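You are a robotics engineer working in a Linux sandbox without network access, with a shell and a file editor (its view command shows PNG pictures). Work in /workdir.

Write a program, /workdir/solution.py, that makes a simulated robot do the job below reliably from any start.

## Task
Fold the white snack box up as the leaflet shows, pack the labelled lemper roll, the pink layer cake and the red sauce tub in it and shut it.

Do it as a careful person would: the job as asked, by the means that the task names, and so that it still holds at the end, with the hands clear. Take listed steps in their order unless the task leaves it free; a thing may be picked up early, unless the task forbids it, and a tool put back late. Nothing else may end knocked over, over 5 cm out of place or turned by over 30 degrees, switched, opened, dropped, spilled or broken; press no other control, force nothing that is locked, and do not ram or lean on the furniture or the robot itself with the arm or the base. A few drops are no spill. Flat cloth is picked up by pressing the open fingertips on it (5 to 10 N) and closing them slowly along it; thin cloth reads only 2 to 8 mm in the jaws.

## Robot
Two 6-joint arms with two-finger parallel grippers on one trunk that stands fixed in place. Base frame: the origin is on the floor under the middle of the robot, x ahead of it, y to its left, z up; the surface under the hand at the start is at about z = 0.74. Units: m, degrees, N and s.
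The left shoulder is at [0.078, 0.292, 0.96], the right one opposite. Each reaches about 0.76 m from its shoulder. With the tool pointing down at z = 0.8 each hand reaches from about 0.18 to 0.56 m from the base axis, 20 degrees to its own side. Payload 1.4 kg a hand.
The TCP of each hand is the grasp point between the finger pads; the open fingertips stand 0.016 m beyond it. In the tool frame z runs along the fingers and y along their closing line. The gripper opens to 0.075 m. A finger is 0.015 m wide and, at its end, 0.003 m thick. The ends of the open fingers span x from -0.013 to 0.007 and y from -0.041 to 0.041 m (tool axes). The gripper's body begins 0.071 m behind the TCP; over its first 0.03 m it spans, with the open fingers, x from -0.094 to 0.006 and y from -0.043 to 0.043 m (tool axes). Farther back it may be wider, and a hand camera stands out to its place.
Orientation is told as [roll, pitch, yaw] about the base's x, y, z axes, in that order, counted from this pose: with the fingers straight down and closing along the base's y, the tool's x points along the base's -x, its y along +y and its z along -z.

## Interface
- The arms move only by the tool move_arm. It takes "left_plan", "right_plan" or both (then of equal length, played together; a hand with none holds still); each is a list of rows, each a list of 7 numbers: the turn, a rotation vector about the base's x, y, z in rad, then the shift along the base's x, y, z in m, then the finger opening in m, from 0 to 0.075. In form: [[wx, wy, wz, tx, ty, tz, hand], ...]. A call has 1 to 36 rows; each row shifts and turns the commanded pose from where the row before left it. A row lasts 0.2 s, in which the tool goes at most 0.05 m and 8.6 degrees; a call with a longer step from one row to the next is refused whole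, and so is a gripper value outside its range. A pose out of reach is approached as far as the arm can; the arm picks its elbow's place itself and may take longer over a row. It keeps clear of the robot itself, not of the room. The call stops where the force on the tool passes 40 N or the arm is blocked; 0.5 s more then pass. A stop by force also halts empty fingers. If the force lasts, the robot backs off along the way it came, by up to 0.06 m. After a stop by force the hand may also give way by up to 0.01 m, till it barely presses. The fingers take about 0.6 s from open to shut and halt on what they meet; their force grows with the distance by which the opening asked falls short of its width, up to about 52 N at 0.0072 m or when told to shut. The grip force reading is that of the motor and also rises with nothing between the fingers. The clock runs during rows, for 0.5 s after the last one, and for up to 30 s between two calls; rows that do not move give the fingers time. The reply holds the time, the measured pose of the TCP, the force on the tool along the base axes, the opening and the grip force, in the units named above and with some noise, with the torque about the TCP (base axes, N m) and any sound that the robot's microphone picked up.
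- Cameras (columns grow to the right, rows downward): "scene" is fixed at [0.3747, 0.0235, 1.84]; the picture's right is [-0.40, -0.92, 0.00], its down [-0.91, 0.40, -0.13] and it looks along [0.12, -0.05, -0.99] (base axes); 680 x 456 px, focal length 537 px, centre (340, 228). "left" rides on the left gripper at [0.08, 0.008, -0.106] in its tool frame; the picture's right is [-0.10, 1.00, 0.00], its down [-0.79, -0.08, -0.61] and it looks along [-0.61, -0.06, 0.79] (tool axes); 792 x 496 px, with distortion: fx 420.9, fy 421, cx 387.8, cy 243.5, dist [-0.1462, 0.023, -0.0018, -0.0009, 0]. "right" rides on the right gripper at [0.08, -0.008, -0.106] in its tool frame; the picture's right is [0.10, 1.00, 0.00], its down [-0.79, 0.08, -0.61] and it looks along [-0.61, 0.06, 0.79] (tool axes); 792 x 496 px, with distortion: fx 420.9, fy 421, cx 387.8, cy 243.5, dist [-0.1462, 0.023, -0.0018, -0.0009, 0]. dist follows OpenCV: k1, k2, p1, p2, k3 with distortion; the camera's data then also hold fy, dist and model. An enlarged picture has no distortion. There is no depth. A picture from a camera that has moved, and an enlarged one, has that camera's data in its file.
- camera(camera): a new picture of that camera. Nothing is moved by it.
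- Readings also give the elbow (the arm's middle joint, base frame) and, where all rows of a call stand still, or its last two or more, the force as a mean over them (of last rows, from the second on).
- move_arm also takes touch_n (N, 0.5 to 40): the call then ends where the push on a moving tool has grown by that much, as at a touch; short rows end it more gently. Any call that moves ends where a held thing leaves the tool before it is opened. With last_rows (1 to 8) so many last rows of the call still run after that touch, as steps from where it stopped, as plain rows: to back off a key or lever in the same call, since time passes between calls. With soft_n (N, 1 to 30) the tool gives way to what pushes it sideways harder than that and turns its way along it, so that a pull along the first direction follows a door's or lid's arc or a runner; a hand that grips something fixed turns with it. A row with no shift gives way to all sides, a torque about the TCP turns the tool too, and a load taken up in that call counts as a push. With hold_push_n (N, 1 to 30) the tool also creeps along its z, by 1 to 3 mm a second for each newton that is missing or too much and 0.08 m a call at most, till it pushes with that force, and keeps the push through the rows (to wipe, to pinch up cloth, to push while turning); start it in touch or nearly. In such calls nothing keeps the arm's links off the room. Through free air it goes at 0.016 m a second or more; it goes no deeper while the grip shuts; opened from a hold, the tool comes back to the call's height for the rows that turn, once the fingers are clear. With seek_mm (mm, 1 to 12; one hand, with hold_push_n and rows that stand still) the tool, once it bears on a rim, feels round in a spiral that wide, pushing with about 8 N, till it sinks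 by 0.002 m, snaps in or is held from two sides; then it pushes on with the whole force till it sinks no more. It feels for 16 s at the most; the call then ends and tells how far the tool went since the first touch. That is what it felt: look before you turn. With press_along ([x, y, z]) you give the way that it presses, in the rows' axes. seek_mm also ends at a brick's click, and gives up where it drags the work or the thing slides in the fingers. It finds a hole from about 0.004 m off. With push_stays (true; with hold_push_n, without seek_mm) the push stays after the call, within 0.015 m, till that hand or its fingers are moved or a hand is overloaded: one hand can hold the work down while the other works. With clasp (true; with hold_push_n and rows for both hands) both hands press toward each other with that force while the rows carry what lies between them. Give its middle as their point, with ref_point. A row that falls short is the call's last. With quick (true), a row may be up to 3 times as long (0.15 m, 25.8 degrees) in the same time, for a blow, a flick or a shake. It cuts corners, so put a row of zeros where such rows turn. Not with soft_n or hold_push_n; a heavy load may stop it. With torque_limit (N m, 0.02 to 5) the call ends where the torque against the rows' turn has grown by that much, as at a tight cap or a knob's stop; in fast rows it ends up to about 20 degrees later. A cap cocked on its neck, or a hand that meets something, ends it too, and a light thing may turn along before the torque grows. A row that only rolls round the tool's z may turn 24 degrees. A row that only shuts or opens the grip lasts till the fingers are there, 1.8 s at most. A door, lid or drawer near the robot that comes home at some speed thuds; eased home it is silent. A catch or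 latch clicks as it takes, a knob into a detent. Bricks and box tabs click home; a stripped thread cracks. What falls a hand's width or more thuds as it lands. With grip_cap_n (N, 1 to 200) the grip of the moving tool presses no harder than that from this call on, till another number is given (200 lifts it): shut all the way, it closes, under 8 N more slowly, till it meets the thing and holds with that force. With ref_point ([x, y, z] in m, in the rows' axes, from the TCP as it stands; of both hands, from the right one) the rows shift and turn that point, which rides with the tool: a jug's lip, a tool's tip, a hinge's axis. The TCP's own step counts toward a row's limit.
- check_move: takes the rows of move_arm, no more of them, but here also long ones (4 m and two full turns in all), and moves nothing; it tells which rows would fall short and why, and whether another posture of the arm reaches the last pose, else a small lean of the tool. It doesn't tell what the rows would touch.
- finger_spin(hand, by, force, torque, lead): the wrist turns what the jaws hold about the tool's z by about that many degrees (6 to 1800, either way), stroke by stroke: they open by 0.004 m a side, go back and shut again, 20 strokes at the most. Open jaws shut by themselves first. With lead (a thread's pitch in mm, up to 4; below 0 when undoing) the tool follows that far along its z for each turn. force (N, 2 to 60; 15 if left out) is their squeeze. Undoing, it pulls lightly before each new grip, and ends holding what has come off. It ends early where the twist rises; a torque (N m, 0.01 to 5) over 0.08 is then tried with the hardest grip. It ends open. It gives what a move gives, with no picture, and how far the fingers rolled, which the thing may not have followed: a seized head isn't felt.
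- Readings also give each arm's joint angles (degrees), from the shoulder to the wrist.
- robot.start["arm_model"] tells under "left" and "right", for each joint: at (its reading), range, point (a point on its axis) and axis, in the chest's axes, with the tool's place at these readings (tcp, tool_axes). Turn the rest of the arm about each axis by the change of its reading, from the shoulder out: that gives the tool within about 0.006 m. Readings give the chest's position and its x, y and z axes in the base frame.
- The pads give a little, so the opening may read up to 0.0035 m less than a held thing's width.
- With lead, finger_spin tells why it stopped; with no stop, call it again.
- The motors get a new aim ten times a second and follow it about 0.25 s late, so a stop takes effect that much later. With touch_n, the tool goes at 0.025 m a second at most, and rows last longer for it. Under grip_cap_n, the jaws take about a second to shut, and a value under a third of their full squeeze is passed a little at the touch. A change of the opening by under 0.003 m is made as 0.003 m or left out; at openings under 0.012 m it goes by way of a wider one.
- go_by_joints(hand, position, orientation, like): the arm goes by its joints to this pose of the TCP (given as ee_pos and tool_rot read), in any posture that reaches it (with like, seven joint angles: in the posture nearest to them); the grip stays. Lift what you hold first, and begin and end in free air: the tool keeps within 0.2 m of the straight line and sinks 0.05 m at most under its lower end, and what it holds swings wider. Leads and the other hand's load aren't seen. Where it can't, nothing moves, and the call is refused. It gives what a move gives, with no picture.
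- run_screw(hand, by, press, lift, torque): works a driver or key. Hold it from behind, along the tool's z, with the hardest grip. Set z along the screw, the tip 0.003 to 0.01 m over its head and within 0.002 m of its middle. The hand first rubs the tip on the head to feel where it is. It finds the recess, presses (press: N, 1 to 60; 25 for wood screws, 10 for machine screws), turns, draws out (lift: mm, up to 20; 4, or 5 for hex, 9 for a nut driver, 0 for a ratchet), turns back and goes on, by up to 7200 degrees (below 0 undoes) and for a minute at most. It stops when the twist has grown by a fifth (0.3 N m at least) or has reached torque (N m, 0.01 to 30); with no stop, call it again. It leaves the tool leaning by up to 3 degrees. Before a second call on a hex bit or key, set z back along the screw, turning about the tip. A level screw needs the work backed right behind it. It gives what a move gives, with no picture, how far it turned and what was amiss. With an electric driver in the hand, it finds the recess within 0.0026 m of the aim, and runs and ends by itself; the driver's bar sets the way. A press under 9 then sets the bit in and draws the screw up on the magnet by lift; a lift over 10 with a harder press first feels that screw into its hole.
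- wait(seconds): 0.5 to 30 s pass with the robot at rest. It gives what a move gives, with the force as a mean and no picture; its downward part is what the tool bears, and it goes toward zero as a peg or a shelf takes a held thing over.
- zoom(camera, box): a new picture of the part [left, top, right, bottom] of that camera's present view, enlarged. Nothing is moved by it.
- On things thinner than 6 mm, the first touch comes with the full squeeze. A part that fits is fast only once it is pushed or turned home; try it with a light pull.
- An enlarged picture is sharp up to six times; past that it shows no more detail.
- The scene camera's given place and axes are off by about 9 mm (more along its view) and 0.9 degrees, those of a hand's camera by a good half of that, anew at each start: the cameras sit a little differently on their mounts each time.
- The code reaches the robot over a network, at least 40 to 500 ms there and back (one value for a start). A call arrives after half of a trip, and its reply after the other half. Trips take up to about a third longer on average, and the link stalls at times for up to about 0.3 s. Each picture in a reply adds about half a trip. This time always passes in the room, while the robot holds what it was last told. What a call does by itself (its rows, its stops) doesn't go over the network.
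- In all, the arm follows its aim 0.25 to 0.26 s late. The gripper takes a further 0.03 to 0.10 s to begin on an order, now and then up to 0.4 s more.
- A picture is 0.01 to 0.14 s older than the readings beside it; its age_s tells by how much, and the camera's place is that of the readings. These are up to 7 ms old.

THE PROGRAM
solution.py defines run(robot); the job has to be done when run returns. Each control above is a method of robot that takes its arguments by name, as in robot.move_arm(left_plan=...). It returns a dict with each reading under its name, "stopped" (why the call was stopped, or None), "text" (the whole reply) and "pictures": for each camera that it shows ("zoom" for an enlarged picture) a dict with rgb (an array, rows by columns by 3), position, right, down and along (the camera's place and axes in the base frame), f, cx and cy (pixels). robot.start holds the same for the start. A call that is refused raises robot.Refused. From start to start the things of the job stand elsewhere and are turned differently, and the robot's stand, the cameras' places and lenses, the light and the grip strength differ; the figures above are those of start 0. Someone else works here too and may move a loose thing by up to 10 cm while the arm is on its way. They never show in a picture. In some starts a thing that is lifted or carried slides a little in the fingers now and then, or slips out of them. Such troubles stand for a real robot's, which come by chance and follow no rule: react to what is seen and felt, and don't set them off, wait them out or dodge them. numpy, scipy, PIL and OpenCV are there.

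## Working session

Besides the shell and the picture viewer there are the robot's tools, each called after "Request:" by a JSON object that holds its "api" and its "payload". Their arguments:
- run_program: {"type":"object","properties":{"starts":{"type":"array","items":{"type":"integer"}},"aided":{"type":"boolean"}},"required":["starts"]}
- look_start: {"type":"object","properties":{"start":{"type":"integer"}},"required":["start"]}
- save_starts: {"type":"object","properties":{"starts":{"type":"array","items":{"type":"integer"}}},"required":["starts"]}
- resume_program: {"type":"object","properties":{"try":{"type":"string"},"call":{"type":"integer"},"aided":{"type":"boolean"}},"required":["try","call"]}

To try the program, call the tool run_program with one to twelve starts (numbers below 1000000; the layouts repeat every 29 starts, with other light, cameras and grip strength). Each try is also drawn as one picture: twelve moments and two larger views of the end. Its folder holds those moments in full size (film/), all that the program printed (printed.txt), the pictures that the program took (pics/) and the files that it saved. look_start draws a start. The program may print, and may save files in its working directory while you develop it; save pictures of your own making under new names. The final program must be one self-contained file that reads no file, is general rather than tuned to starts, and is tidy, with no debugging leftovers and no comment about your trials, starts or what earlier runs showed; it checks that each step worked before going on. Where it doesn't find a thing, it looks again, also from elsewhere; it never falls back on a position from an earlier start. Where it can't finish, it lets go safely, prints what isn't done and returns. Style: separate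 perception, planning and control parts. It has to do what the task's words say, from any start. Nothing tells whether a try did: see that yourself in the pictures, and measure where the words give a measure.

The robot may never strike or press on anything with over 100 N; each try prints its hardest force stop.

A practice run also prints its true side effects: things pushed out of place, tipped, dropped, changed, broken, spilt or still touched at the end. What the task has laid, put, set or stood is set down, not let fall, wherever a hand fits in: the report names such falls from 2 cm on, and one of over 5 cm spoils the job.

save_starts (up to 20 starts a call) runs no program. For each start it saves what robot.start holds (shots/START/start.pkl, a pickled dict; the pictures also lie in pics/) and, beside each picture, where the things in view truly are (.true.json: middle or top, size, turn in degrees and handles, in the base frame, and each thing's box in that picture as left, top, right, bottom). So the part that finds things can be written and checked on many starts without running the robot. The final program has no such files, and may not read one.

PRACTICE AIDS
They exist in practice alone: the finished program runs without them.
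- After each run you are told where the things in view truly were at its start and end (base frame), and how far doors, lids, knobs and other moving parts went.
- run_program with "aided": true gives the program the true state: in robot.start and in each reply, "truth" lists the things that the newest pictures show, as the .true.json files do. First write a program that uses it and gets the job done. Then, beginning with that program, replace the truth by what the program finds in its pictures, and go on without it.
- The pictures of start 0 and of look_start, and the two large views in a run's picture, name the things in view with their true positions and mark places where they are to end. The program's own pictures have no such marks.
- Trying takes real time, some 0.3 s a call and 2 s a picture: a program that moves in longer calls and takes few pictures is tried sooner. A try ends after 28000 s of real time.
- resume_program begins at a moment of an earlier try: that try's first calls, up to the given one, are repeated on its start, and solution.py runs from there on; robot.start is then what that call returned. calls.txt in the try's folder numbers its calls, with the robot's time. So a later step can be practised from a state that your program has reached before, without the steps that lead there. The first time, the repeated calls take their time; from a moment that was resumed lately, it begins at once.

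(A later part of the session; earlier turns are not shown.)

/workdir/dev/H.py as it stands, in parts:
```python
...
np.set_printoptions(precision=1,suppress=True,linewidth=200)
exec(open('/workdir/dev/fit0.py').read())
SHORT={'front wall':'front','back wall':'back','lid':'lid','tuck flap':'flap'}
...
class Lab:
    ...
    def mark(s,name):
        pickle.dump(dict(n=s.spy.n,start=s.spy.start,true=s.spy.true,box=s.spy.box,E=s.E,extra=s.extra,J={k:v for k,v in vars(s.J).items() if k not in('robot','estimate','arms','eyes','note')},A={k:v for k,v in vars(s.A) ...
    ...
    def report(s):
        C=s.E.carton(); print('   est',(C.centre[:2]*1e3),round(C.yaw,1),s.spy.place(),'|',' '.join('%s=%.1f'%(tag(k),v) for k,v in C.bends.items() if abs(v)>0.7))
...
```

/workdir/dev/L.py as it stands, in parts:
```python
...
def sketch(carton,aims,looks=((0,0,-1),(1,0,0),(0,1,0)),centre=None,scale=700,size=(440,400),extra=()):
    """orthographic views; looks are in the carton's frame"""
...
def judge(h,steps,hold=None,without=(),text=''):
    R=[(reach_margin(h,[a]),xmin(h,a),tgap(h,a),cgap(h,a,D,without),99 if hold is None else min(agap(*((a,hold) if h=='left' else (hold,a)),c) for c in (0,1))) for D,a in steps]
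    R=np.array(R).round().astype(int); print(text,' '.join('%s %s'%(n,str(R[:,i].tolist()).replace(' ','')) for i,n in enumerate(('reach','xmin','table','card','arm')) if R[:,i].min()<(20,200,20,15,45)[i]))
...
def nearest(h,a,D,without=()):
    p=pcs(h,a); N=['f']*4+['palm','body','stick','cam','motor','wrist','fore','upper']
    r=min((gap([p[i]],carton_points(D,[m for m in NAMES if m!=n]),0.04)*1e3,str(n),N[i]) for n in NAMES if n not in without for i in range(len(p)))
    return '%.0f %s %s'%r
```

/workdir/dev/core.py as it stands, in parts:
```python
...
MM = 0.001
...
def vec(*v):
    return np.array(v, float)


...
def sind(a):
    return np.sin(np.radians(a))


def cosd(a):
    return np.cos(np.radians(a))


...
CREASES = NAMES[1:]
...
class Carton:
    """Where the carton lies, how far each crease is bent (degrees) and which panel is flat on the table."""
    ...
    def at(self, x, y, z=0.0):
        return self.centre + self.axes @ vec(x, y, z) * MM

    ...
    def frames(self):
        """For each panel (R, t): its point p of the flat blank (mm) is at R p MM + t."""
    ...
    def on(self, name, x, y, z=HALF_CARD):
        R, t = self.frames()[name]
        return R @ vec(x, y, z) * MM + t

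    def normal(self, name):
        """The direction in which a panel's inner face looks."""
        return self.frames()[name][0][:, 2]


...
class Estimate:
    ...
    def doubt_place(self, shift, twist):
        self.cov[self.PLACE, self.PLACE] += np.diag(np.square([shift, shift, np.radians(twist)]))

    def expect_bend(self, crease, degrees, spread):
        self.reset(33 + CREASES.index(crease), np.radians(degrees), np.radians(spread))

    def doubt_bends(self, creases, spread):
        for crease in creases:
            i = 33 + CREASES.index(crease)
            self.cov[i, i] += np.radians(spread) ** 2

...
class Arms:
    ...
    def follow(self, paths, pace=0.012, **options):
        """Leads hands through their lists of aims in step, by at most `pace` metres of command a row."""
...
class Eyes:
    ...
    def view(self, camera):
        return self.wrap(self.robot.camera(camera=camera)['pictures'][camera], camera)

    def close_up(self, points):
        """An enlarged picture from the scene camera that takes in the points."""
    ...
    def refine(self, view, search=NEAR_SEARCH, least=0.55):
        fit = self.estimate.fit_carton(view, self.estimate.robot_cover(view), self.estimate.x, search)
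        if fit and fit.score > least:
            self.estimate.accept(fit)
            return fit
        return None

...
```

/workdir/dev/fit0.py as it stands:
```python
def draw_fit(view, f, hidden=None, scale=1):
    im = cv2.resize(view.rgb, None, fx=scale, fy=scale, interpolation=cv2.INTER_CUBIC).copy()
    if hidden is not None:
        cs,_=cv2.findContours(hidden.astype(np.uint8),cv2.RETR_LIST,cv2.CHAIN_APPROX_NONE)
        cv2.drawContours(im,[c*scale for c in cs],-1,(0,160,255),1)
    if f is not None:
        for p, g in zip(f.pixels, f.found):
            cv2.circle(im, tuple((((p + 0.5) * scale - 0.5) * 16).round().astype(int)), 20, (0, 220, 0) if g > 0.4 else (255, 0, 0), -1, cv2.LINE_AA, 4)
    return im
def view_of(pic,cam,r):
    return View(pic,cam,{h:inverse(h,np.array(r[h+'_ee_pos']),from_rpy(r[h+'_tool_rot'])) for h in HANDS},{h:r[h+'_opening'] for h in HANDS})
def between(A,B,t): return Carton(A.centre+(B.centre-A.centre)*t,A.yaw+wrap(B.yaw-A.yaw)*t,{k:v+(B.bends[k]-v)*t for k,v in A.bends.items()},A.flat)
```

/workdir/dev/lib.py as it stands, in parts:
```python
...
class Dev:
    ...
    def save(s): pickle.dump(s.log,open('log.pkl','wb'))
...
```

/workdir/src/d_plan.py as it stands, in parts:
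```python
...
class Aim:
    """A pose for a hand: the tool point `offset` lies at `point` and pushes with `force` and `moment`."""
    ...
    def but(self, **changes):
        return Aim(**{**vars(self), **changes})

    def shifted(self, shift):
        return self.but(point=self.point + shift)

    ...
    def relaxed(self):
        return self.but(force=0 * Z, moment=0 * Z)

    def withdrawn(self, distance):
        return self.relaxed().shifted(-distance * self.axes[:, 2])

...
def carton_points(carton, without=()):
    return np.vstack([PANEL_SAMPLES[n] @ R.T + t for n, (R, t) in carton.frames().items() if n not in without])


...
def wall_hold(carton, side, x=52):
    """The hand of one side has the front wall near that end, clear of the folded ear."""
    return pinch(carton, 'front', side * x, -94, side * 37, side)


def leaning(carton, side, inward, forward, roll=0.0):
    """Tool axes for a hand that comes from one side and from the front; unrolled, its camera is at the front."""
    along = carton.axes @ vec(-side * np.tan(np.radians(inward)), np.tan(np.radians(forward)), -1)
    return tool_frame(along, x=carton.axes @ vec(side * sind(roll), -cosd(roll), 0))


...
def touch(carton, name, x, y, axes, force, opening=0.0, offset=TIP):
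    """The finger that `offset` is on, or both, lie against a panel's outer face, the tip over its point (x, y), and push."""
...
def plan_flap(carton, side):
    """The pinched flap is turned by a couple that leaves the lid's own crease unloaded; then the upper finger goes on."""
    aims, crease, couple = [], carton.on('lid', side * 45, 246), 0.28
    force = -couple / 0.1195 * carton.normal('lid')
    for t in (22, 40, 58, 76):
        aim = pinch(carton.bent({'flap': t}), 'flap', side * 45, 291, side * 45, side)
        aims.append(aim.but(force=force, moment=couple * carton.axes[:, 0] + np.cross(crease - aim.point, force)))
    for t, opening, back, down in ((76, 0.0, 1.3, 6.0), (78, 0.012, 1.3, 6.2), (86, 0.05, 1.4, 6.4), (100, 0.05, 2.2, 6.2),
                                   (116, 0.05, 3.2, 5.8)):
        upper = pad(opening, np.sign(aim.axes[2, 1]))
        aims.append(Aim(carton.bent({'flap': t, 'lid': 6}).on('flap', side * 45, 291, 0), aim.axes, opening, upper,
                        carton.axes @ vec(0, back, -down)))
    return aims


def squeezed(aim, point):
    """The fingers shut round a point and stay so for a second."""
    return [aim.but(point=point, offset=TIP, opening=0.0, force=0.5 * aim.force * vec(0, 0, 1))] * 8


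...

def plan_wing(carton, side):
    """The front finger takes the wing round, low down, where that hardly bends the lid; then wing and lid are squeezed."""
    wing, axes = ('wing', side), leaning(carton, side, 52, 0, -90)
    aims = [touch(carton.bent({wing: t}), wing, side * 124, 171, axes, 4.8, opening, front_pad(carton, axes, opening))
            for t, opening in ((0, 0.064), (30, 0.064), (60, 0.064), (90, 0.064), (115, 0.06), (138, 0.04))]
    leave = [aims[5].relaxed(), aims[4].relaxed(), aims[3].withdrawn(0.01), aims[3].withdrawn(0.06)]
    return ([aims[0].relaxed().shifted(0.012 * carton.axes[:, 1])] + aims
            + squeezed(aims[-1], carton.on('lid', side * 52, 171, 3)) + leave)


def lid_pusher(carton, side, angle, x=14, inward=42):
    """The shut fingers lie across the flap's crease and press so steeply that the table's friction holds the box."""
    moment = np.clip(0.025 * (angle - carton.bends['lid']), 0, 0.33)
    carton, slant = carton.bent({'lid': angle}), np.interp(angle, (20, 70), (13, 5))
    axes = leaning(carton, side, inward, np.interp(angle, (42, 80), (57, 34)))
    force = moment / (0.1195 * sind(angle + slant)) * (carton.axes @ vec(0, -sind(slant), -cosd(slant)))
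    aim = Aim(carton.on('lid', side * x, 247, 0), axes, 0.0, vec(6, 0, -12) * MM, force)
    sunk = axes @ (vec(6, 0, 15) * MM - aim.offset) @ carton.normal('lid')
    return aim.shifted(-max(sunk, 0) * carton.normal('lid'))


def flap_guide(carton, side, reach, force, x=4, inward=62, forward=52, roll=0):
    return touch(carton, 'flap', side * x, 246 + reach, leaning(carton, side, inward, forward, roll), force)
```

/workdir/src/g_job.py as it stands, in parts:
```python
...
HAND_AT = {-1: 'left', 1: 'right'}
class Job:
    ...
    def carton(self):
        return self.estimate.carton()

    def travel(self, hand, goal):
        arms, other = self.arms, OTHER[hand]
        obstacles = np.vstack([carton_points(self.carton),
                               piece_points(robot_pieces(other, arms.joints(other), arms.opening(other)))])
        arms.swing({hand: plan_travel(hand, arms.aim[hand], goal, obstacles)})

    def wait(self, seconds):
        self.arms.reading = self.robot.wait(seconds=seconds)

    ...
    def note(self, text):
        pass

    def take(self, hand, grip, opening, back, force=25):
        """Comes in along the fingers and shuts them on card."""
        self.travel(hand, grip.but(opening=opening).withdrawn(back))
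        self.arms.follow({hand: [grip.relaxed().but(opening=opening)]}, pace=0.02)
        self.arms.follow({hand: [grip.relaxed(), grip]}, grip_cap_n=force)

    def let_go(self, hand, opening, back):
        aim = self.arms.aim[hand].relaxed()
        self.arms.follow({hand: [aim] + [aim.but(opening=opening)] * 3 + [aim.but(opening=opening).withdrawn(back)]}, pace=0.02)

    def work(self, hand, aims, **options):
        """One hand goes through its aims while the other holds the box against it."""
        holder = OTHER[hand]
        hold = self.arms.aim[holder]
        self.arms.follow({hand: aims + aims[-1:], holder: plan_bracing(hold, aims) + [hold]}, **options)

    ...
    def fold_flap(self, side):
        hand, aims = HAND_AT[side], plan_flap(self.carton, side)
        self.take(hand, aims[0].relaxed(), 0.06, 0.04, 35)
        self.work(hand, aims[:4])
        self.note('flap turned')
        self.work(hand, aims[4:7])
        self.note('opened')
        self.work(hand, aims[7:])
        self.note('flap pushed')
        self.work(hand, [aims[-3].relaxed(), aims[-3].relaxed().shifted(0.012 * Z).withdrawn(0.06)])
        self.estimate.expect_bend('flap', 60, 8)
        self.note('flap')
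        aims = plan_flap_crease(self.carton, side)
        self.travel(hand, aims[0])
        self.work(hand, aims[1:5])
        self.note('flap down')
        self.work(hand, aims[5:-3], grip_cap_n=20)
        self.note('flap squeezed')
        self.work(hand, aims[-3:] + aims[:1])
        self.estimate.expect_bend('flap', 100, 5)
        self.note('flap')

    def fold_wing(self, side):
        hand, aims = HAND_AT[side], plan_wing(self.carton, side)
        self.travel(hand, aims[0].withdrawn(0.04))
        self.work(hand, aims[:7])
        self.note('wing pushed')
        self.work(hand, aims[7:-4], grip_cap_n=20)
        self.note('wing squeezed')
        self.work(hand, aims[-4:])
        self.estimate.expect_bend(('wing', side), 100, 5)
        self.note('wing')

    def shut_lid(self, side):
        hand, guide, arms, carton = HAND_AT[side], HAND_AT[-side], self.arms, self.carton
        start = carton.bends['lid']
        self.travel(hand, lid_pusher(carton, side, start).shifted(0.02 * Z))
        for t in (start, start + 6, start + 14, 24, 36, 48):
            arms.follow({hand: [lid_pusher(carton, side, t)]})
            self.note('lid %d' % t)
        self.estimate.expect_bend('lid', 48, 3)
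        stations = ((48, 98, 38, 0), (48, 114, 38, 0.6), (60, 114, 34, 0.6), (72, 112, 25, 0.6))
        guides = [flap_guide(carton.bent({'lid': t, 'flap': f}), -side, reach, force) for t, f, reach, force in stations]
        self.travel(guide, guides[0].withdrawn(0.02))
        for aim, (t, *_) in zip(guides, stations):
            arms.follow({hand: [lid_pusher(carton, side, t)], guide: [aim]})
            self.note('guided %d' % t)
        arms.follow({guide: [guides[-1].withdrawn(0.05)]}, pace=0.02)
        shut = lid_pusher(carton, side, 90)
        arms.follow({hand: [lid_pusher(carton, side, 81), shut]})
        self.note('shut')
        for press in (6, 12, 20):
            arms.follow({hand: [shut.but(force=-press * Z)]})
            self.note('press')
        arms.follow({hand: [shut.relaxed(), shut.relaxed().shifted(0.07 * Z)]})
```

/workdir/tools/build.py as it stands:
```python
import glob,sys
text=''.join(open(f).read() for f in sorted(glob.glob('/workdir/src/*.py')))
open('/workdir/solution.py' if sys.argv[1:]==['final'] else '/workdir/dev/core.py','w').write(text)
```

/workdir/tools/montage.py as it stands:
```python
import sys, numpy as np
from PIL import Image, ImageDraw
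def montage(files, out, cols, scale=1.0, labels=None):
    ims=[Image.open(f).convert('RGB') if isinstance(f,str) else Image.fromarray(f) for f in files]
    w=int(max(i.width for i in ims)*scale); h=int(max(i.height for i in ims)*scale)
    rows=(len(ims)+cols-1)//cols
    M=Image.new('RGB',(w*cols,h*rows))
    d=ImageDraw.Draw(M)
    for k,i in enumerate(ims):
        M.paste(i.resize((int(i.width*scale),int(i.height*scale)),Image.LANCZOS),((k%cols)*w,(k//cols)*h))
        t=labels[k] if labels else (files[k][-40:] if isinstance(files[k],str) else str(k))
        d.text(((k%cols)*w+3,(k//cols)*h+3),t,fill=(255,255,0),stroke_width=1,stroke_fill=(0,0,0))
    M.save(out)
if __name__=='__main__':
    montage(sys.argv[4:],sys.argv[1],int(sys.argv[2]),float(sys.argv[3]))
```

```bash
cd /workdir; python3 - <<'E'
s=open('src/d_plan.py').read()
s=s.replace("def lid_pusher(carton, side, angle, x=14, inward=42):","def lid_pusher(carton, side, angle):").replace("leaning(carton, side, inward, np.interp(angle, (42, 80), (57, 34)))","leaning(carton, side, 20, np.interp(angle, (42, 80), (57, 34)))").replace("carton.on('lid', side * x, 247, 0), axes","carton.on('lid', side * 22, 247, 0), axes")
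s=s[:s.index("def flap_guide(")]+'''def plan_tucking(carton, side):
    """One hand goes on with the lid while the other keeps the flap behind the front wall: the aims of both."""
    pusher, guide = [], []
    for lid, flap, reach, force in ((50, 96, 42, 0), (50, 110, 42, 1.5), (60, 111, 38, 1.5), (70, 111, 31, 1.5)):
        bent = carton.bent({'lid': lid, 'flap': flap})
        guide.append(touch(bent, 'flap', 0, 246 + reach, leaning(carton, -side, 68, 50), force))
        aim = lid_pusher(carton, side, lid)
        pusher.append(aim.but(force=aim.force + 0.8 * force * bent.frames()['lid'][0][:, 1]))
    return pusher, guide
'''
open('src/d_plan.py','w').write(s)
s=open('src/g_job.py').read()
old=s[s.index("        for t in (start, start + 6"):s.index("        arms.follow({guide: [guides[-1]")]
new='''        arms.follow({hand: [lid_pusher(carton, side, t) for t in (start, start + 6, start + 14, 24, 36, 50)]})
        self.note('lid')
        self.estimate.expect_bend('lid', 50, 3)
        pushes, guides = plan_tucking(carton, side)
        self.travel(guide, guides[0].withdrawn(0.02))
        for push, aim in zip(pushes, guides):
            arms.follow({hand: [push], guide: [aim]})
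            self.note('guided')
'''
s=s.replace(old,new).replace("arms.follow({guide: [guides[-1].withdrawn(0.05)]}, pace=0.02)","arms.follow({hand: [lid_pusher(carton, side, 71)], guide: [guides[-1].withdrawn(0.05)]}, pace=0.02)").replace("(6, 12, 20)","(6, 10, 14)")
s=s.replace("""        self.work(hand, aims[5:-3], grip_cap_n=20)
""","""        self.work(hand, aims[5:-3], grip_cap_n=20)
        self.wait(7)
""").replace("""        self.work(hand, aims[7:-4], grip_cap_n=20)
""","""        self.work(hand, aims[7:-4], grip_cap_n=20)
        self.wait(1.5)
""")
open('src/g_job.py','w').write(s)
E
cat > solution.py <<'E'
import sys; sys.path.insert(0,'/workdir/dev')
from H import *
def run(robot):
    L=Lab(robot,'wing1'); A,E,I,J=L.A,L.E,L.I,L.J
    def look():
        E.doubt_place(0.006,2); f=I.refine(I.close_up(carton_points(J.carton)),least=0.4); L.report(); I.view('scene')
    E.expect_bend('flap',104,2)
    J.take('right',wall_hold(J.carton,1,45).but(force=-10*Z),0.02,0.06); J.let_go('left',0.03,0.09); look(); J.fold_wing(-1)
    J.let_go('right',0.02,0.07); E.doubt_bends(['lid',('wing',1),('wing',-1)],5); look(); L.mark('wings')
    J.shut_lid(1); J.note('off'); J.wait(5); I.view('scene'); J.note('off'); J.wait(30); J.note('later'); L.report()
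E
python3 tools/dry.py
```

```text
dry ok 22 calls 235 rows
```

Request:
{"api": "resume_program", "payload": {"try": "runs/060_start28", "call": 173, "aided": true}}

```text
start 28: the program ran to its end; ended at 634 s after 30 calls; force stops 0; side effects: sb box flap is still touched; picture: runs/061_start28/film.png
truly, at the start (base frame, m): white snack box middle [0.458, -0.008, 0.741], turned 179.0 degrees; labelled lemper roll middle [0.538, 0.311, 0.757], turned -80.0 degrees; white snack box inside top [0.458, -0.012, 0.743], turned 179.0 degrees; pink layer cake middle [0.326, 0.187, 0.751], turned 53.0 degrees; red sauce tub middle [0.518, -0.384, 0.753], turned -85.0 degrees; white snack box right lid wing middle [0.343, -0.192, 0.741], turned to 0.0 degrees (shut 90.0, open 0.0); white snack box right back ear middle [0.334, -0.097, 0.741], turned to 0.0 degrees (shut 90.0, open 0.0); white snack box lid middle [0.454, -0.194, 0.741], turned to -0.0 degrees (shut 90.0, open 0.0); white snack box back wall middle [0.456, -0.102, 0.741], turned to -0.0 degrees (shut 90.0, open 0.0); white snack box tuck flap middle [0.452, -0.283, 0.741], turned to -0.0 degrees (shut 90.0, open 0.0); white snack box right front ear middle [0.338, 0.088, 0.741], turned to -0.0 degrees (shut 90.0, open 0.0); white snack box right outer wall middle [0.327, -0.005, 0.741], turned to 0.0 degrees (shut 90.0, open 0.0); white snack box right wall top middle [0.292, -0.004, 0.741], turned to 0.0 degrees (shut 90.0, open 0.0); white snack box right inner wall middle [0.256, -0.003, 0.741], turned to 0.0 degrees (shut 90.0, open 0.0); white snack box left lid wing middle [0.565, -0.197, 0.741], turned to 0.0 degrees (shut 90.0, open 0.0); white snack box front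 wall middle [0.461, 0.086, 0.741], turned to 0.0 degrees (shut 90.0, open 0.0)
truly, at the end (base frame, m): white snack box middle [0.385, -0.001, 0.741], turned -119.0 degrees; labelled lemper roll middle [0.538, 0.311, 0.757], turned -80.0 degrees; white snack box inside top [0.389, -0.002, 0.743], turned -119.0 degrees; pink layer cake middle [0.327, 0.188, 0.751], turned 55.0 degrees; red sauce tub middle [0.518, -0.384, 0.753], turned -85.0 degrees; white snack box lid middle [0.41, -0.014, 0.857], turned to 32.2 degrees (shut 90.0, open 0.0); white snack box tuck flap middle [0.365, 0.011, 0.885], turned to 106.3 degrees (shut 90.0, open 0.0); white snack box front wall middle [0.331, 0.029, 0.774], turned to 89.5 degrees (shut 90.0, open 0.0); white snack box left lid wing middle [0.433, 0.07, 0.844], turned to 95.5 degrees (shut 90.0, open 0.0); white snack box right lid wing middle [0.353, -0.076, 0.845], turned to 102.5 degrees (shut 90.0, open 0.0); white snack box left wall top middle [0.431, 0.083, 0.807], turned to 89.8 degrees (shut 90.0, open 0.0); white snack box left front ear middle [0.401, 0.099, 0.773], turned to 89.5 degrees (shut 90.0, open 0.0); white snack box left inner wall middle [0.429, 0.08, 0.775], turned to 89.6 degrees (shut 90.0, open 0.0); white snack box left outer wall middle [0.432, 0.086, 0.774], turned to 89.6 degrees (shut 90.0, open 0.0); white snack box back wall middle [0.439, -0.03, 0.774], turned to 90.6 degrees (shut 90.0, open 0.0); white snack box right wall top middle [0.34, -0.084, 0.807], turned to 87.8 degrees (shut 90.0, open 0.0)
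truly, parts that move: white snack box right lid wing turns from 90 (shut) to 0 (open) degrees: 0 at the start, 0 to 172 on the way, 102.5 at the end; white snack box right back ear turns from 90 (shut) to 0 (open) degrees: 0 at the start, 0 to 0 on the way, 0 at the end; white snack box lid turns from 90 (shut) to 0 (open) degrees: -0 at the start, -4.2 to 60.5 on the way, 32.2 at the end; white snack box back wall turns from 90 (shut) to 0 (open) degrees: -0 at the start, -0 to 91.2 on the way, 90.6 at the end; white snack box tuck flap turns from 90 (shut) to 0 (open) degrees: -0 at the start, -0 to 172 on the way, 106.3 at the end; white snack box right front ear turns from 90 (shut) to 0 (open) degrees: -0 at the start, -0 to -0 on the way, -0 at the end; white snack box right outer wall turns from 90 (shut) to 0 (open) degrees: 0 at the start, 0 to 89.6 on the way, 89.6 at the end; white snack box right wall top turns from 90 (shut) to 0 (open) degrees: 0 at the start, 0 to 87.9 on the way, 87.8 at the end
   est [450.9  -3.3] -91.7 box [454  -8 742] yaw -92.0 tilt 1 | front=88.0 back=89.2 flap=102.6 fe+=90.0 be+=90.0 o+=90.0 r+=90.0 i+=90.0 w+=105.1 fe-=90.0 be-=90.4 o-=90.0 r-=89.6 i-=89.5 w-=1.4
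#181 wing pushed l(-60,45,114)F(1,1,1)o43 r(49,-57,35)F(-0,-0,-11)o2 box d(6,4,-0) | front=87.9 back=89.1 lid=-4.2 flap=99.1 fe+=89.5? be+=89.5? o+=89.6 r+=87.8 i+=91.5? w+=103.0? fe-=89.5 be-=89.5 o-=89.6 r-=89.8 i-=89.6 w-=136.8
#183 wing squeezed l(-55,62,114)F(1,1,-1)o6 r(48,-57,35)F(-0,-0,-11)o3 box d(6,4,-0) | back=90.0 lid=0.4 w-=172.0
#184 wing l(-139,24,141)F(-1,0,1)o63 r(48,-57,35)F(-0,-0,-11)o3 box d(6,4,-0) tilt1 | front=88.6 lid=-0.4 w-=96.0
   est [454.7  -5. ] -91.5 box [455  -8 741] yaw -92.0 tilt 0 | front=88.0 back=89.3 lid=0.8 flap=101.9 fe+=90.0 be+=90.0 o+=90.0 r+=90.0 i+=90.0 w+=103.8 fe-=90.1 be-=90.3 o-=90.2 r-=89.6 i-=89.6 w-=95.9
MARK wings 187
#189 lid l(-140,21,142)F(-1,0,1)o63 r(24,-30,143)F(0,-0,-3)o0 box d(4,-3,-1) | front=89.3 back=91.2 lid=49.7
#191 guided l(-1,-62,115)F(2,1,-1)o0 r(26,-31,140)F(-0,-0,-3)o0 box d(15,3,-7) | lid=51.9 flap=100.8
#192 guided l(-2,-53,112)F(1,1,-1)o0 r(26,-32,140)F(-0,-1,-2)o0 box d(18,4,-10) | lid=52.6 flap=103.4
#193 guided l(-3,-57,98)F(1,1,-1)o0 r(25,-42,130)F(-0,-1,-2)o0 box d(20,-2,-15) | lid=60.5
#194 guided l(-2,-63,83)F(1,1,-0)o0 r(21,-39,130)F(-1,-2,-4)o0 box d(20,-4,-15) | 
#196 shut l(-40,-93,94)F(-2,-0,1)o0 r(21,-38,106)F(-1,-2,-5)o0 box d(6,-55,-25) | lid=56.1 flap=111.0
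#197 press l(-40,-93,94)F(-2,-0,1)o0 r(26,-35,102)F(-1,-3,-7)o0 box d(6,-56,-25) | lid=58.1 flap=112.5
#198 press l(-40,-102,92)F(-0,1,0)o0 r(42,-36,91)F(-3,-5,-8)o0 box d(-2,-68,-27) | lid=42.0 flap=115.0
#199 press l(-40,-102,92)F(-0,1,0)o0 r(42,-36,91)F(-3,-4,-12)o0 box d(-2,-68,-27) | 
#200 off l(-41,-100,91)F(-1,1,1)o0 r(26,-58,156)F(0,-1,2)o0 box d(-2,-70,-28) | lid=32.9 flap=106.8
#202 off l(-41,-100,91)F(-1,1,1)o0 r(26,-57,156)F(0,-1,2)o0 box d(-2,-70,-28) | 
#203 later l(-41,-97,93)F(-1,0,1)o0 r(25,-57,157)F(0,-1,1)o0 box d(-2,-70,-28) | back=90.6 lid=32.2
   est [454.7  -5. ] -91.5 box [385  -1 741] yaw -119.0 tilt 0 | front=88.0 back=89.3 lid=50.0 flap=101.9 fe+=90.0 be+=90.0 o+=90.0 r+=90.0 i+=90.0 w+=103.8 fe-=90.1 be-=90.3 o-=90.2 r-=89.6 i-=89.6 w-=95.9
```

```bash
cd /workdir; ls runs/061_start28/film; grep -E "^(18[89]|19[0-6]) " runs/061_start28/calls.txt; cat > /tmp/t.py <<'E'
import sys; sys.path.insert(0,'/workdir/dev')
from L import *
C=Carton((0.4547,-0.005),268.5).bent({k:90 for k in CREASES}).bent({'flap':102,'lid':0,('wing',1):103,('wing',-1):96})
P,G=plan_tucking(C,1); D=C.bent({'lid':50,'flap':100})
print([nearest('left',g,D,w) for g in (G[0].withdrawn(0.02),G[0]) for w in ((),('flap',))])
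ims=sketch(D,{'left':G[0],'right':P[0]},looks=((-1,0,0),(0,1,0),(0,0,-1)),scale=1500,size=(520,480),centre=C.at(-30,-50,120))
Image.fromarray(np.hstack(ims)).save('/workdir/view/a.png')
E
python3 /tmp/t.py
```

```text
00_369s.png
01_390s.png
02_411s.png
03_450s.png
04_480s.png
05_512s.png
06_539s.png
07_545s.png
08_568s.png
09_603s.png
10_603s.png
11_634s.png
188 574.2 s move_arm
189 578.2 s move_arm
190 582.8 s move_arm
191 583.9 s move_arm
192 584.7 s move_arm
193 585.8 s move_arm
194 586.9 s move_arm
195 588.2 s move_arm
196 589.6 s move_arm
['12 flap f', "19 ('wing', -1) f", '3 flap f', '6 lid f']
```

View /workdir/view/a.png

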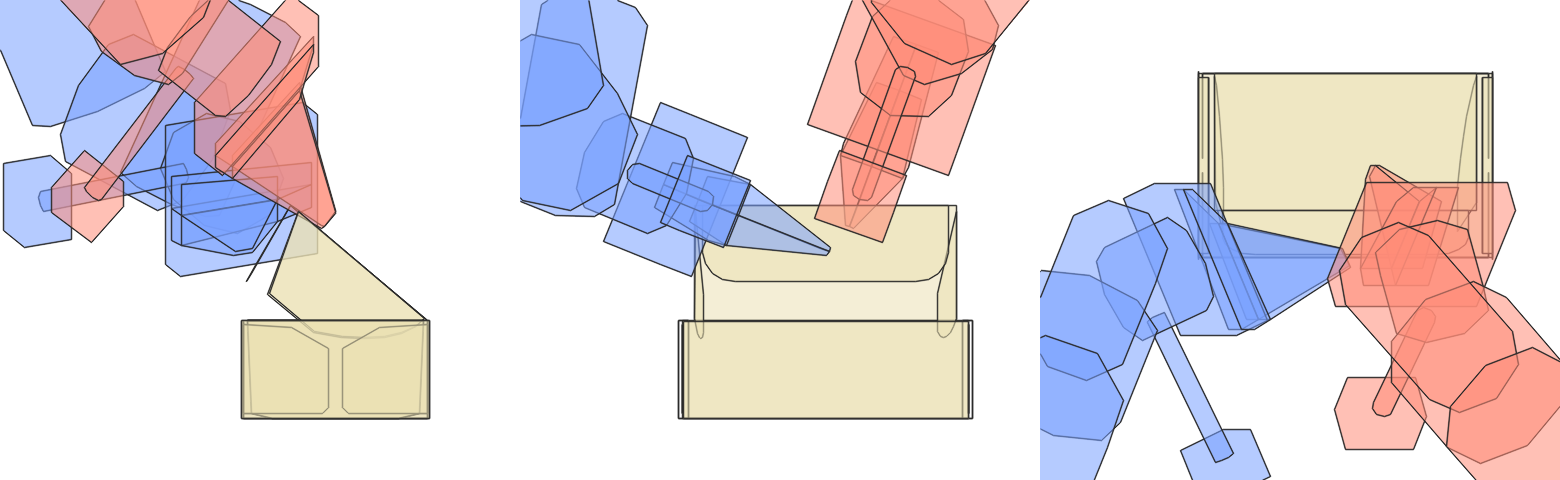

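```bash
cd /workdir; python3 - <<'E'
s=open('src/d_plan.py').read()
s=s[:s.index("def lid_pusher(")]+'''def steep_push(carton, moment, lever, angle, slant):
    """The force, `slant` degrees from straight down, that turns the lid; so steep that the table's friction holds the box."""
    return moment / (lever * MM * sind(angle + slant)) * (carton.axes @ vec(0, -sind(slant), -cosd(slant)))


def lid_pusher(carton, side, angle):
    """The shut fingers lie across the flap's crease."""
    moment = np.clip(0.025 * (angle - carton.bends['lid']), 0, 0.33)
    return Aim(carton.bent({'lid': angle}).on('lid', side * 45, 247, 0), leaning(carton, side, 28, 57), 0.0, vec(6, 0, -12) * MM,
               steep_push(carton, moment, 119.5, angle, np.interp(angle, (20, 70), (13, 5))))


def lid_fork(carton, side, angle, forward, flap, moment=0.32):
    """The rear fingertip presses on the lid, and the front one keeps the flap bent to an angle."""
    bent, axes, behind = carton.bent({'lid': angle, 'flap': flap}), leaning(carton, side, 45, forward, 90), 32
    corner = bent.on('flap', 0, 246, 0) - bent.on('lid', 0, 246 - behind, 0)
    opening = corner @ bent.normal('flap') / (axes[:, 1] @ bent.normal('flap'))
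    return Aim(bent.on('lid', side * 20, 246 - behind, 0), axes, abs(opening), vec(5 * MM, -opening / 2, 16 * MM),
               steep_push(carton, moment, 119.5 - behind, angle, 5))


def plan_tucking(carton, side, start):
    """From the lid at `start` degrees to the lid shut, with the flap led in behind the front wall."""
    def spread(aim, opening):
        return aim.but(opening=opening, offset=aim.offset * vec(1, opening / aim.opening, 1))

    landed = spread(lid_fork(carton, side, start, 25, 104, 0.0), 0.062)
    guided = [lid_fork(carton, side, t, 25, 114) for t in (start + 1, 61, 69)]
    free = [spread(lid_fork(carton, side, t, forward, 90), opening) for t, forward, opening in ((74, 8, 0.05), (82, 4, 0.058), (90, 4, 0.058))]
    return [landed, landed.but(force=0.5 * guided[0].force)] + guided + free
'''
open('src/d_plan.py','w').write(s)
s=open('src/g_job.py').read()
s=s[:s.index("    def shut_lid(")]+'''    def shut_lid(self, side):
        pusher, hand, arms, carton = HAND_AT[side], HAND_AT[-side], self.arms, self.carton
        start = carton.bends['lid']
        self.travel(pusher, lid_pusher(carton, side, start).shifted(0.02 * Z))
        arms.follow({pusher: [lid_pusher(carton, side, t) for t in (start, start + 6, start + 14, 24, 36, 50)]})
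        self.note('lid')
        self.estimate.expect_bend('lid', 50, 3)
        aims, push = plan_tucking(carton, -side, 51), arms.aim[pusher]
        self.travel(hand, aims[0].shifted(0.04 * Z))
        arms.follow({hand: aims[:1]})
        self.note('landed')
        arms.follow({hand: aims[1:3], pusher: [push.but(force=0.5 * push.force), push.relaxed()]})
        self.note('taken over')
        arms.follow({pusher: [push.relaxed().shifted(0.05 * Z + 0.03 * side * carton.axes[:, 0])]}, pace=0.02)
        self.note('alone')
        for aim in aims[3:]:
            arms.follow({hand: [aim]})
            self.note('tuck')
        for press in (6, 10, 14):
            arms.follow({hand: [aims[-1].but(force=-press * Z)]})
            self.note('press')
        arms.follow({hand: [aims[-1].relaxed(), aims[-1].relaxed().shifted(0.08 * Z)]})
'''
open('src/g_job.py','w').write(s)
E
cat > /tmp/t.py <<'E'
import sys; sys.path.insert(0,'/workdir/dev')
from L import *
for cx in (0.43,0.455):
  C=Carton((cx,-0.005),268.5).bent({k:90 for k in CREASES}).bent({'flap':102,'lid':0,('wing',1):103,('wing',-1):96})
  A=plan_tucking(C,-1,51); S=[(51,102),(51,102),(52,114),(61,114),(69,114),(74,100),(82,95),(90,90)]
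  st=[(C.bent({'lid':t,'flap':f}),a) for (t,f),a in zip(S,A)]
  judge('left',st[:3],lid_pusher(C,1,50),('lid','flap'),'a'); judge('left',st[3:],None,('lid','flap'),'b'); print([round(a.opening*1e3) for a in A]); print([nearest('left',a,D) for D,a in st])
ims=[np.vstack(sketch(D,{'left':a},looks=((-1,0,0),(0,1,0)),scale=1300,size=(400,360),centre=C.at(-30,-30,120))) for D,a in (st[0],st[2],st[4],st[7])]
Image.fromarray(np.hstack(ims)).save('/workdir/view/a.png')
E
python3 /tmp/t.py
```

```text
a arm [28,28,28]
b 
[62, 62, 40, 36, 34, 50, 58, 58]
['3 lid f', '3 lid f', '3 lid f', '3 lid f', '3 lid f', '4 lid f', '4 lid f', '5 lid f']
a arm [28,28,28]
b 
[62, 62, 40, 36, 34, 50, 58, 58]
['3 lid f', '3 lid f', '3 lid f', '3 lid f', '3 lid f', '4 lid f', '4 lid f', '5 lid f']
```

View /workdir/view/a.png

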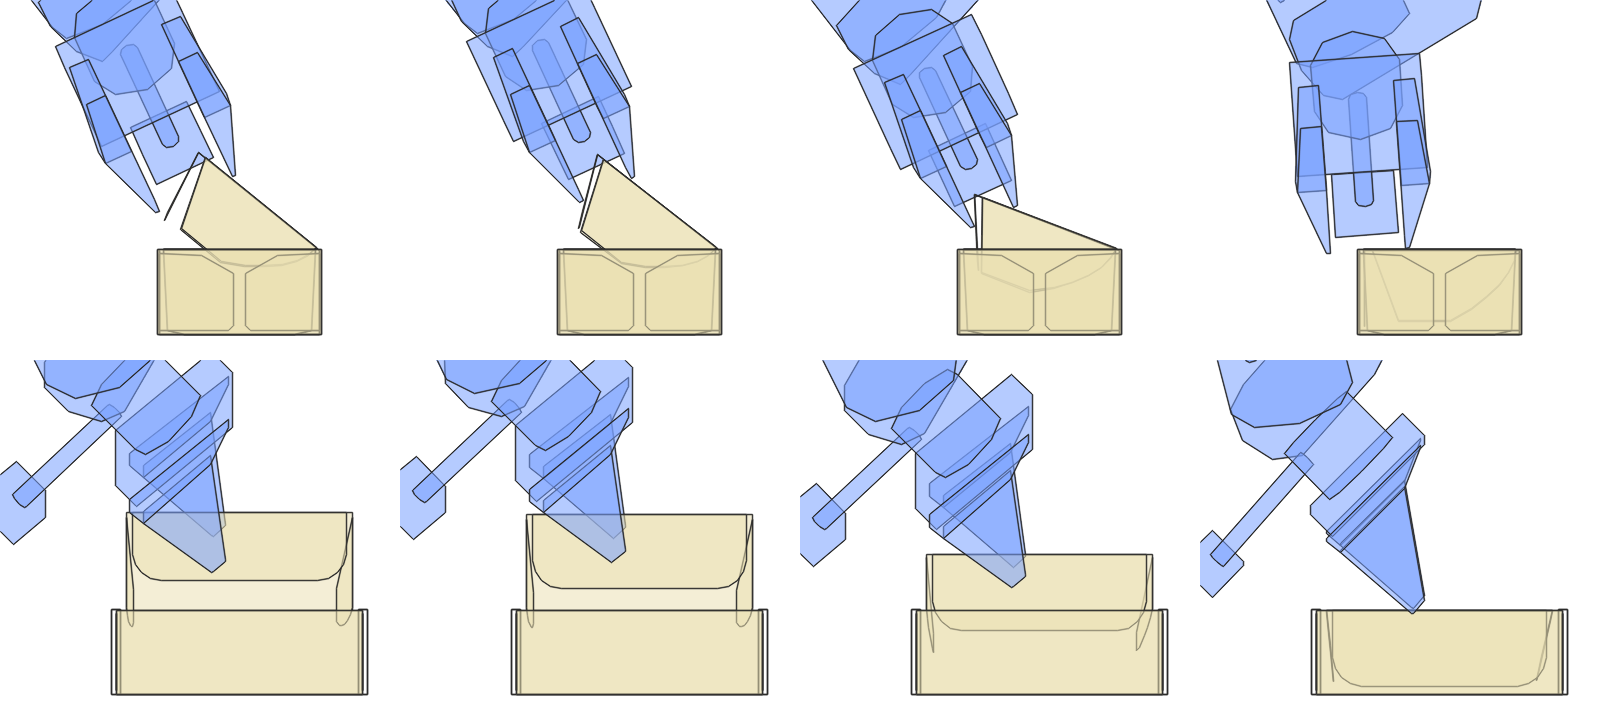

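```bash
cd /workdir; sed -i "s/leaning(carton, side, 45, forward, 90), 32/leaning(carton, side, 38, forward, 90), 32/; s/bent.on('lid', side \* 20, 246 - behind, 0), axes/bent.on('lid', side * 32, 246 - behind, 0), axes/" src/d_plan.py; python3 /tmp/t.py | head -2; cat > solution.py <<'E'
import sys; sys.path.insert(0,'/workdir/dev')
from H import *
def run(robot):
    L=Lab(robot,'wings'); A,E,I,J=L.A,L.E,L.I,L.J
    J.shut_lid(1); J.note('off'); J.wait(5); I.view('scene'); J.note('off'); J.wait(30); J.note('later'); L.report()
E
python3 tools/dry.py
```

```text
a arm [22,22,21]
b 
dry ok 15 calls 118 rows
```

Request:
{"api": "resume_program", "payload": {"try": "runs/061_start28", "call": 187, "aided": true}}

```text
start 28: the program ran to its end; ended at 641 s after 18 calls; force stops 0; side effects: none; picture: runs/062_start28/film.png
truly, at the start (base frame, m): white snack box middle [0.458, -0.008, 0.741], turned 179.0 degrees; labelled lemper roll middle [0.538, 0.311, 0.757], turned -80.0 degrees; white snack box inside top [0.458, -0.012, 0.743], turned 179.0 degrees; pink layer cake middle [0.326, 0.187, 0.751], turned 53.0 degrees; red sauce tub middle [0.518, -0.384, 0.753], turned -85.0 degrees; white snack box right lid wing middle [0.343, -0.192, 0.741], turned to 0.0 degrees (shut 90.0, open 0.0); white snack box right back ear middle [0.334, -0.097, 0.741], turned to 0.0 degrees (shut 90.0, open 0.0); white snack box lid middle [0.454, -0.194, 0.741], turned to -0.0 degrees (shut 90.0, open 0.0); white snack box back wall middle [0.456, -0.102, 0.741], turned to -0.0 degrees (shut 90.0, open 0.0); white snack box tuck flap middle [0.452, -0.283, 0.741], turned to -0.0 degrees (shut 90.0, open 0.0); white snack box right front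 ear middle [0.338, 0.088, 0.741], turned to -0.0 degrees (shut 90.0, open 0.0); white snack box right outer wall middle [0.327, -0.005, 0.741], turned to 0.0 degrees (shut 90.0, open 0.0); white snack box right wall top middle [0.292, -0.004, 0.741], turned to 0.0 degrees (shut 90.0, open 0.0); white snack box right inner wall middle [0.256, -0.003, 0.741], turned to 0.0 degrees (shut 90.0, open 0.0); white snack box left lid wing middle [0.565, -0.197, 0.741], turned to 0.0 degrees (shut 90.0, open 0.0); white snack box front wall middle [0.461, 0.086, 0.741], turned to 0.0 degrees (shut 90.0, open 0.0)
truly, at the end (base frame, m): white snack box middle [0.446, -0.01, 0.741], turned -91.0 degrees; labelled lemper roll middle [0.538, 0.311, 0.757], turned -80.0 degrees; pink layer cake middle [0.327, 0.188, 0.751], turned 55.0 degrees; red sauce tub middle [0.518, -0.384, 0.753], turned -85.0 degrees; white snack box tuck flap middle [0.396, -0.009, 0.843], turned to 103.9 degrees (shut 90.0, open 0.0); white snack box lid middle [0.455, -0.01, 0.839], turned to 56.3 degrees (shut 90.0, open 0.0); white snack box left lid wing middle [0.444, 0.074, 0.819], turned to 95.8 degrees (shut 90.0, open 0.0); white snack box right lid wing middle [0.441, -0.092, 0.819], turned to 102.8 degrees (shut 90.0, open 0.0); white snack box left wall top middle [0.448, 0.085, 0.807], turned to 89.8 degrees (shut 90.0, open 0.0); white snack box right wall top middle [0.444, -0.105, 0.807], turned to 87.8 degrees (shut 90.0, open 0.0); white snack box front wall middle [0.384, -0.009, 0.774], turned to 89.4 degrees (shut 90.0, open 0.0); white snack box left front ear middle [0.413, 0.086, 0.773], turned to 89.5 degrees (shut 90.0, open 0.0); white snack box left outer wall middle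 [0.448, 0.088, 0.774], turned to 89.6 degrees (shut 90.0, open 0.0); white snack box right outer wall middle [0.444, -0.109, 0.774], turned to 89.6 degrees (shut 90.0, open 0.0); box leaflet middle [0.82, 0.017, 0.873], turned -88.0 degrees
truly, parts that move: white snack box right lid wing turns from 90 (shut) to 0 (open) degrees: 0 at the start, 0 to 103.1 on the way, 102.8 at the end; white snack box right back ear turns from 90 (shut) to 0 (open) degrees: 0 at the start, 0 to 89.6 on the way, 89.6 at the end; white snack box lid turns from 90 (shut) to 0 (open) degrees: -0 at the start, -4.2 to 91.5 on the way, 56.3 at the end; white snack box back wall turns from 90 (shut) to 0 (open) degrees: -0 at the start, -0 to 91.2 on the way, 91.2 at the end; white snack box tuck flap turns from 90 (shut) to 0 (open) degrees: -0 at the start, -0 to 115 on the way, 103.9 at the end; white snack box right front ear turns from 90 (shut) to 0 (open) degrees: -0 at the start, -0 to -0 on the way, -0 at the end; white snack box right outer wall turns from 90 (shut) to 0 (open) degrees: 0 at the start, 0 to 89.6 on the way, 89.6 at the end; white snack box right wall top turns from 90 (shut) to 0 (open) degrees: 0 at the start, 0 to 87.8 on the way, 87.8 at the end
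#189 lid l(-141,21,142)F(-1,0,1)o63 r(49,-32,140)F(-1,1,-4)o0 box d(5,-2,-2) | front=89.4 back=91.2 lid=52.0 flap=99.1 fe+=89.5? be+=89.6 o+=89.6 r+=87.8 i+=91.5 w+=102.9 fe-=89.5? be-=89.5? o-=89.6? r-=89.8 i-=89.6? w-=95.9
#191 landed l(-31,-4,127)F(1,1,-1)o63 r(49,-33,140)F(-1,1,-4)o0 box d(5,-2,-2) | 
#192 taken over l(-37,-18,109)F(0,0,-3)o41 r(48,-29,143)F(-0,-0,0)o0 box d(3,-7,-1) | lid=59.4 flap=112.7
#193 alone l(-37,-18,109)F(0,0,-3)o40 r(77,-30,192)F(0,-1,1)o0 box d(3,-8,-1) | flap=113.6
#194 tuck l(-35,-23,103)F(1,1,-4)o37 r(77,-30,192)F(0,-1,1)o0 box d(3,-7,-1) | lid=64.0 flap=115.0
#195 tuck l(-35,-28,93)F(1,1,-4)o34 r(77,-30,192)F(0,-1,1)o0 box d(3,-6,-1) | lid=72.3 flap=114.3
#196 tuck l(-37,-26,86)F(0,-1,-2)o50 r(77,-30,192)F(0,-1,1)o0 box d(3,-8,-1) | lid=76.1 flap=103.5
#197 tuck l(-36,-28,76)F(0,-1,-3)o58 r(77,-30,192)F(0,-1,1)o0 box d(3,-9,-1) | lid=83.3
#198 tuck l(-36,-28,66)F(1,-0,-4)o58 r(77,-30,192)F(0,-1,1)o0 box d(3,-9,-1) | lid=90.8
#199 press l(-36,-27,65)F(0,-0,-5)o58 r(77,-30,192)F(0,-1,1)o0 box d(3,-9,0) | lid=91.5
#200 press l(-35,-27,66)F(0,-0,-9)o58 r(77,-30,192)F(0,-1,1)o0 box d(3,-9,0) | 
#201 press l(-36,-26,66)F(0,-0,-13)o58 r(77,-30,192)F(0,-1,1)o0 box d(3,-9,0) | 
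#202 off l(-33,-27,143)F(-1,-1,2)o58 r(77,-29,192)F(0,-1,1)o0 box d(5,-9,0) | lid=56.3
#204 off l(-33,-27,144)F(-1,-1,2)o58 r(77,-29,193)F(0,-1,1)o0 box d(5,-9,0) | 
#205 later l(-32,-26,145)F(-0,-1,1)o58 r(77,-29,194)F(0,-1,1)o0 box d(5,-9,0) | 
   est [454.7  -5. ] -91.5 box [446 -10 741] yaw -91.0 tilt 0 | front=88.0 back=89.3 lid=50.0 flap=101.9 fe+=90.0 be+=90.0 o+=90.0 r+=90.0 i+=90.0 w+=103.8 fe-=90.1 be-=90.3 o-=90.2 r-=89.6 i-=89.6 w-=95.9
```

```bash
cd /workdir; python3 - <<'E'
s=open('src/d_plan.py').read()
old=s[s.index("def squeezed("):s.index("def plan_wing(")]
s=s.replace(old,'')
s=s.replace("""    return ([aims[0].relaxed().shifted(0.012 * carton.axes[:, 1])] + aims
            + squeezed(aims[-1], carton.on('lid', side * 52, 171, 3)) + leave)""","""    shut = Aim(carton.on('lid', side * 52, 171, 3), axes, 0.0)
    return [aims[0].relaxed().shifted(0.012 * carton.axes[:, 1])] + aims + [shut] * 8 + leave""")
s=s.replace("(116, 0.05, 3.2, 5.8)):","(114, 0.05, 3.1, 5.6), (128, 0.05, 3.9, 4.8)):")
s=s.replace("moment=0.32):","moment=0.28):").replace("forward, 90), 32\n","forward, 90), 34\n")
s=s.replace("landed = spread(lid_fork(carton, side, start, 25, 104, 0.0), 0.062)","landed = spread(lid_fork(carton, side, start, 5, 90, 0.0), 0.06)")
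s=s.replace("guided = [lid_fork(carton, side, t, 25, 114) for t in (start + 1, 61, 69)]","guided = [lid_fork(carton, side, t, forward, flap) for t, forward, flap in ((start + 2, 15, 100), (start + 5, 24, 114), (60, 25, 114), (69, 25, 114))]")
open('src/d_plan.py','w').write(s)
s=open('src/g_job.py').read()
old=s[s.index("        self.note('flap pushed')"):s.index("    def fold_wing(")]
s=s.replace(old,'''        self.wait(6)
        self.note('flap pushed')
        self.work(hand, [aims[-4].relaxed(), aims[-4].relaxed().shifted(0.012 * Z).withdrawn(0.06)])
        self.estimate.expect_bend('flap', 80, 5)
        self.note('flap')

''')
s=s.replace("24, 36, 50)]","24, 36, 45)]").replace("expect_bend('lid', 50, 3)","expect_bend('lid', 45, 3)").replace("plan_tucking(carton, -side, 51)","plan_tucking(carton, -side, 46)")
s=s.replace("""        for press in (6, 10, 14):
            arms.follow({hand: [aims[-1].but(force=-press * Z)]})
            self.note('press')
""","""        arms.follow({hand: [aims[-1].but(force=-9 * Z)]})
        self.wait(7)
        self.note('press')
""")
open('src/g_job.py','w').write(s)
E
cat > solution.py <<'E'
import sys; sys.path.insert(0,'/workdir/dev')
from H import *
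def run(robot):
    L=Lab(robot,'formed'); A,E,I,J=L.A,L.E,L.I,L.J
    def look():
        E.doubt_place(0.006,2); f=I.refine(I.close_up(carton_points(J.carton)),least=0.4); I.view('scene')
    look(); J.fold_flap(1); look(); J.fold_wing(1); look(); L.mark('wing1')
    J.take('right',wall_hold(J.carton,1,45).but(force=-10*Z),0.02,0.06); J.let_go('left',0.03,0.09); look(); J.fold_wing(-1)
    J.let_go('right',0.02,0.07); E.doubt_bends(['lid',('wing',1),('wing',-1)],5); look(); L.report(); L.mark('wings')
    J.shut_lid(1); J.note('off'); J.wait(5); I.view('scene'); J.note('off'); J.wait(30); J.note('later')
E
python3 tools/dry.py
```

```text
dry ok 35 calls 412 rows!! line [7] xmin 167 arms 30
!! line [7] xmin 176 arms 30
```

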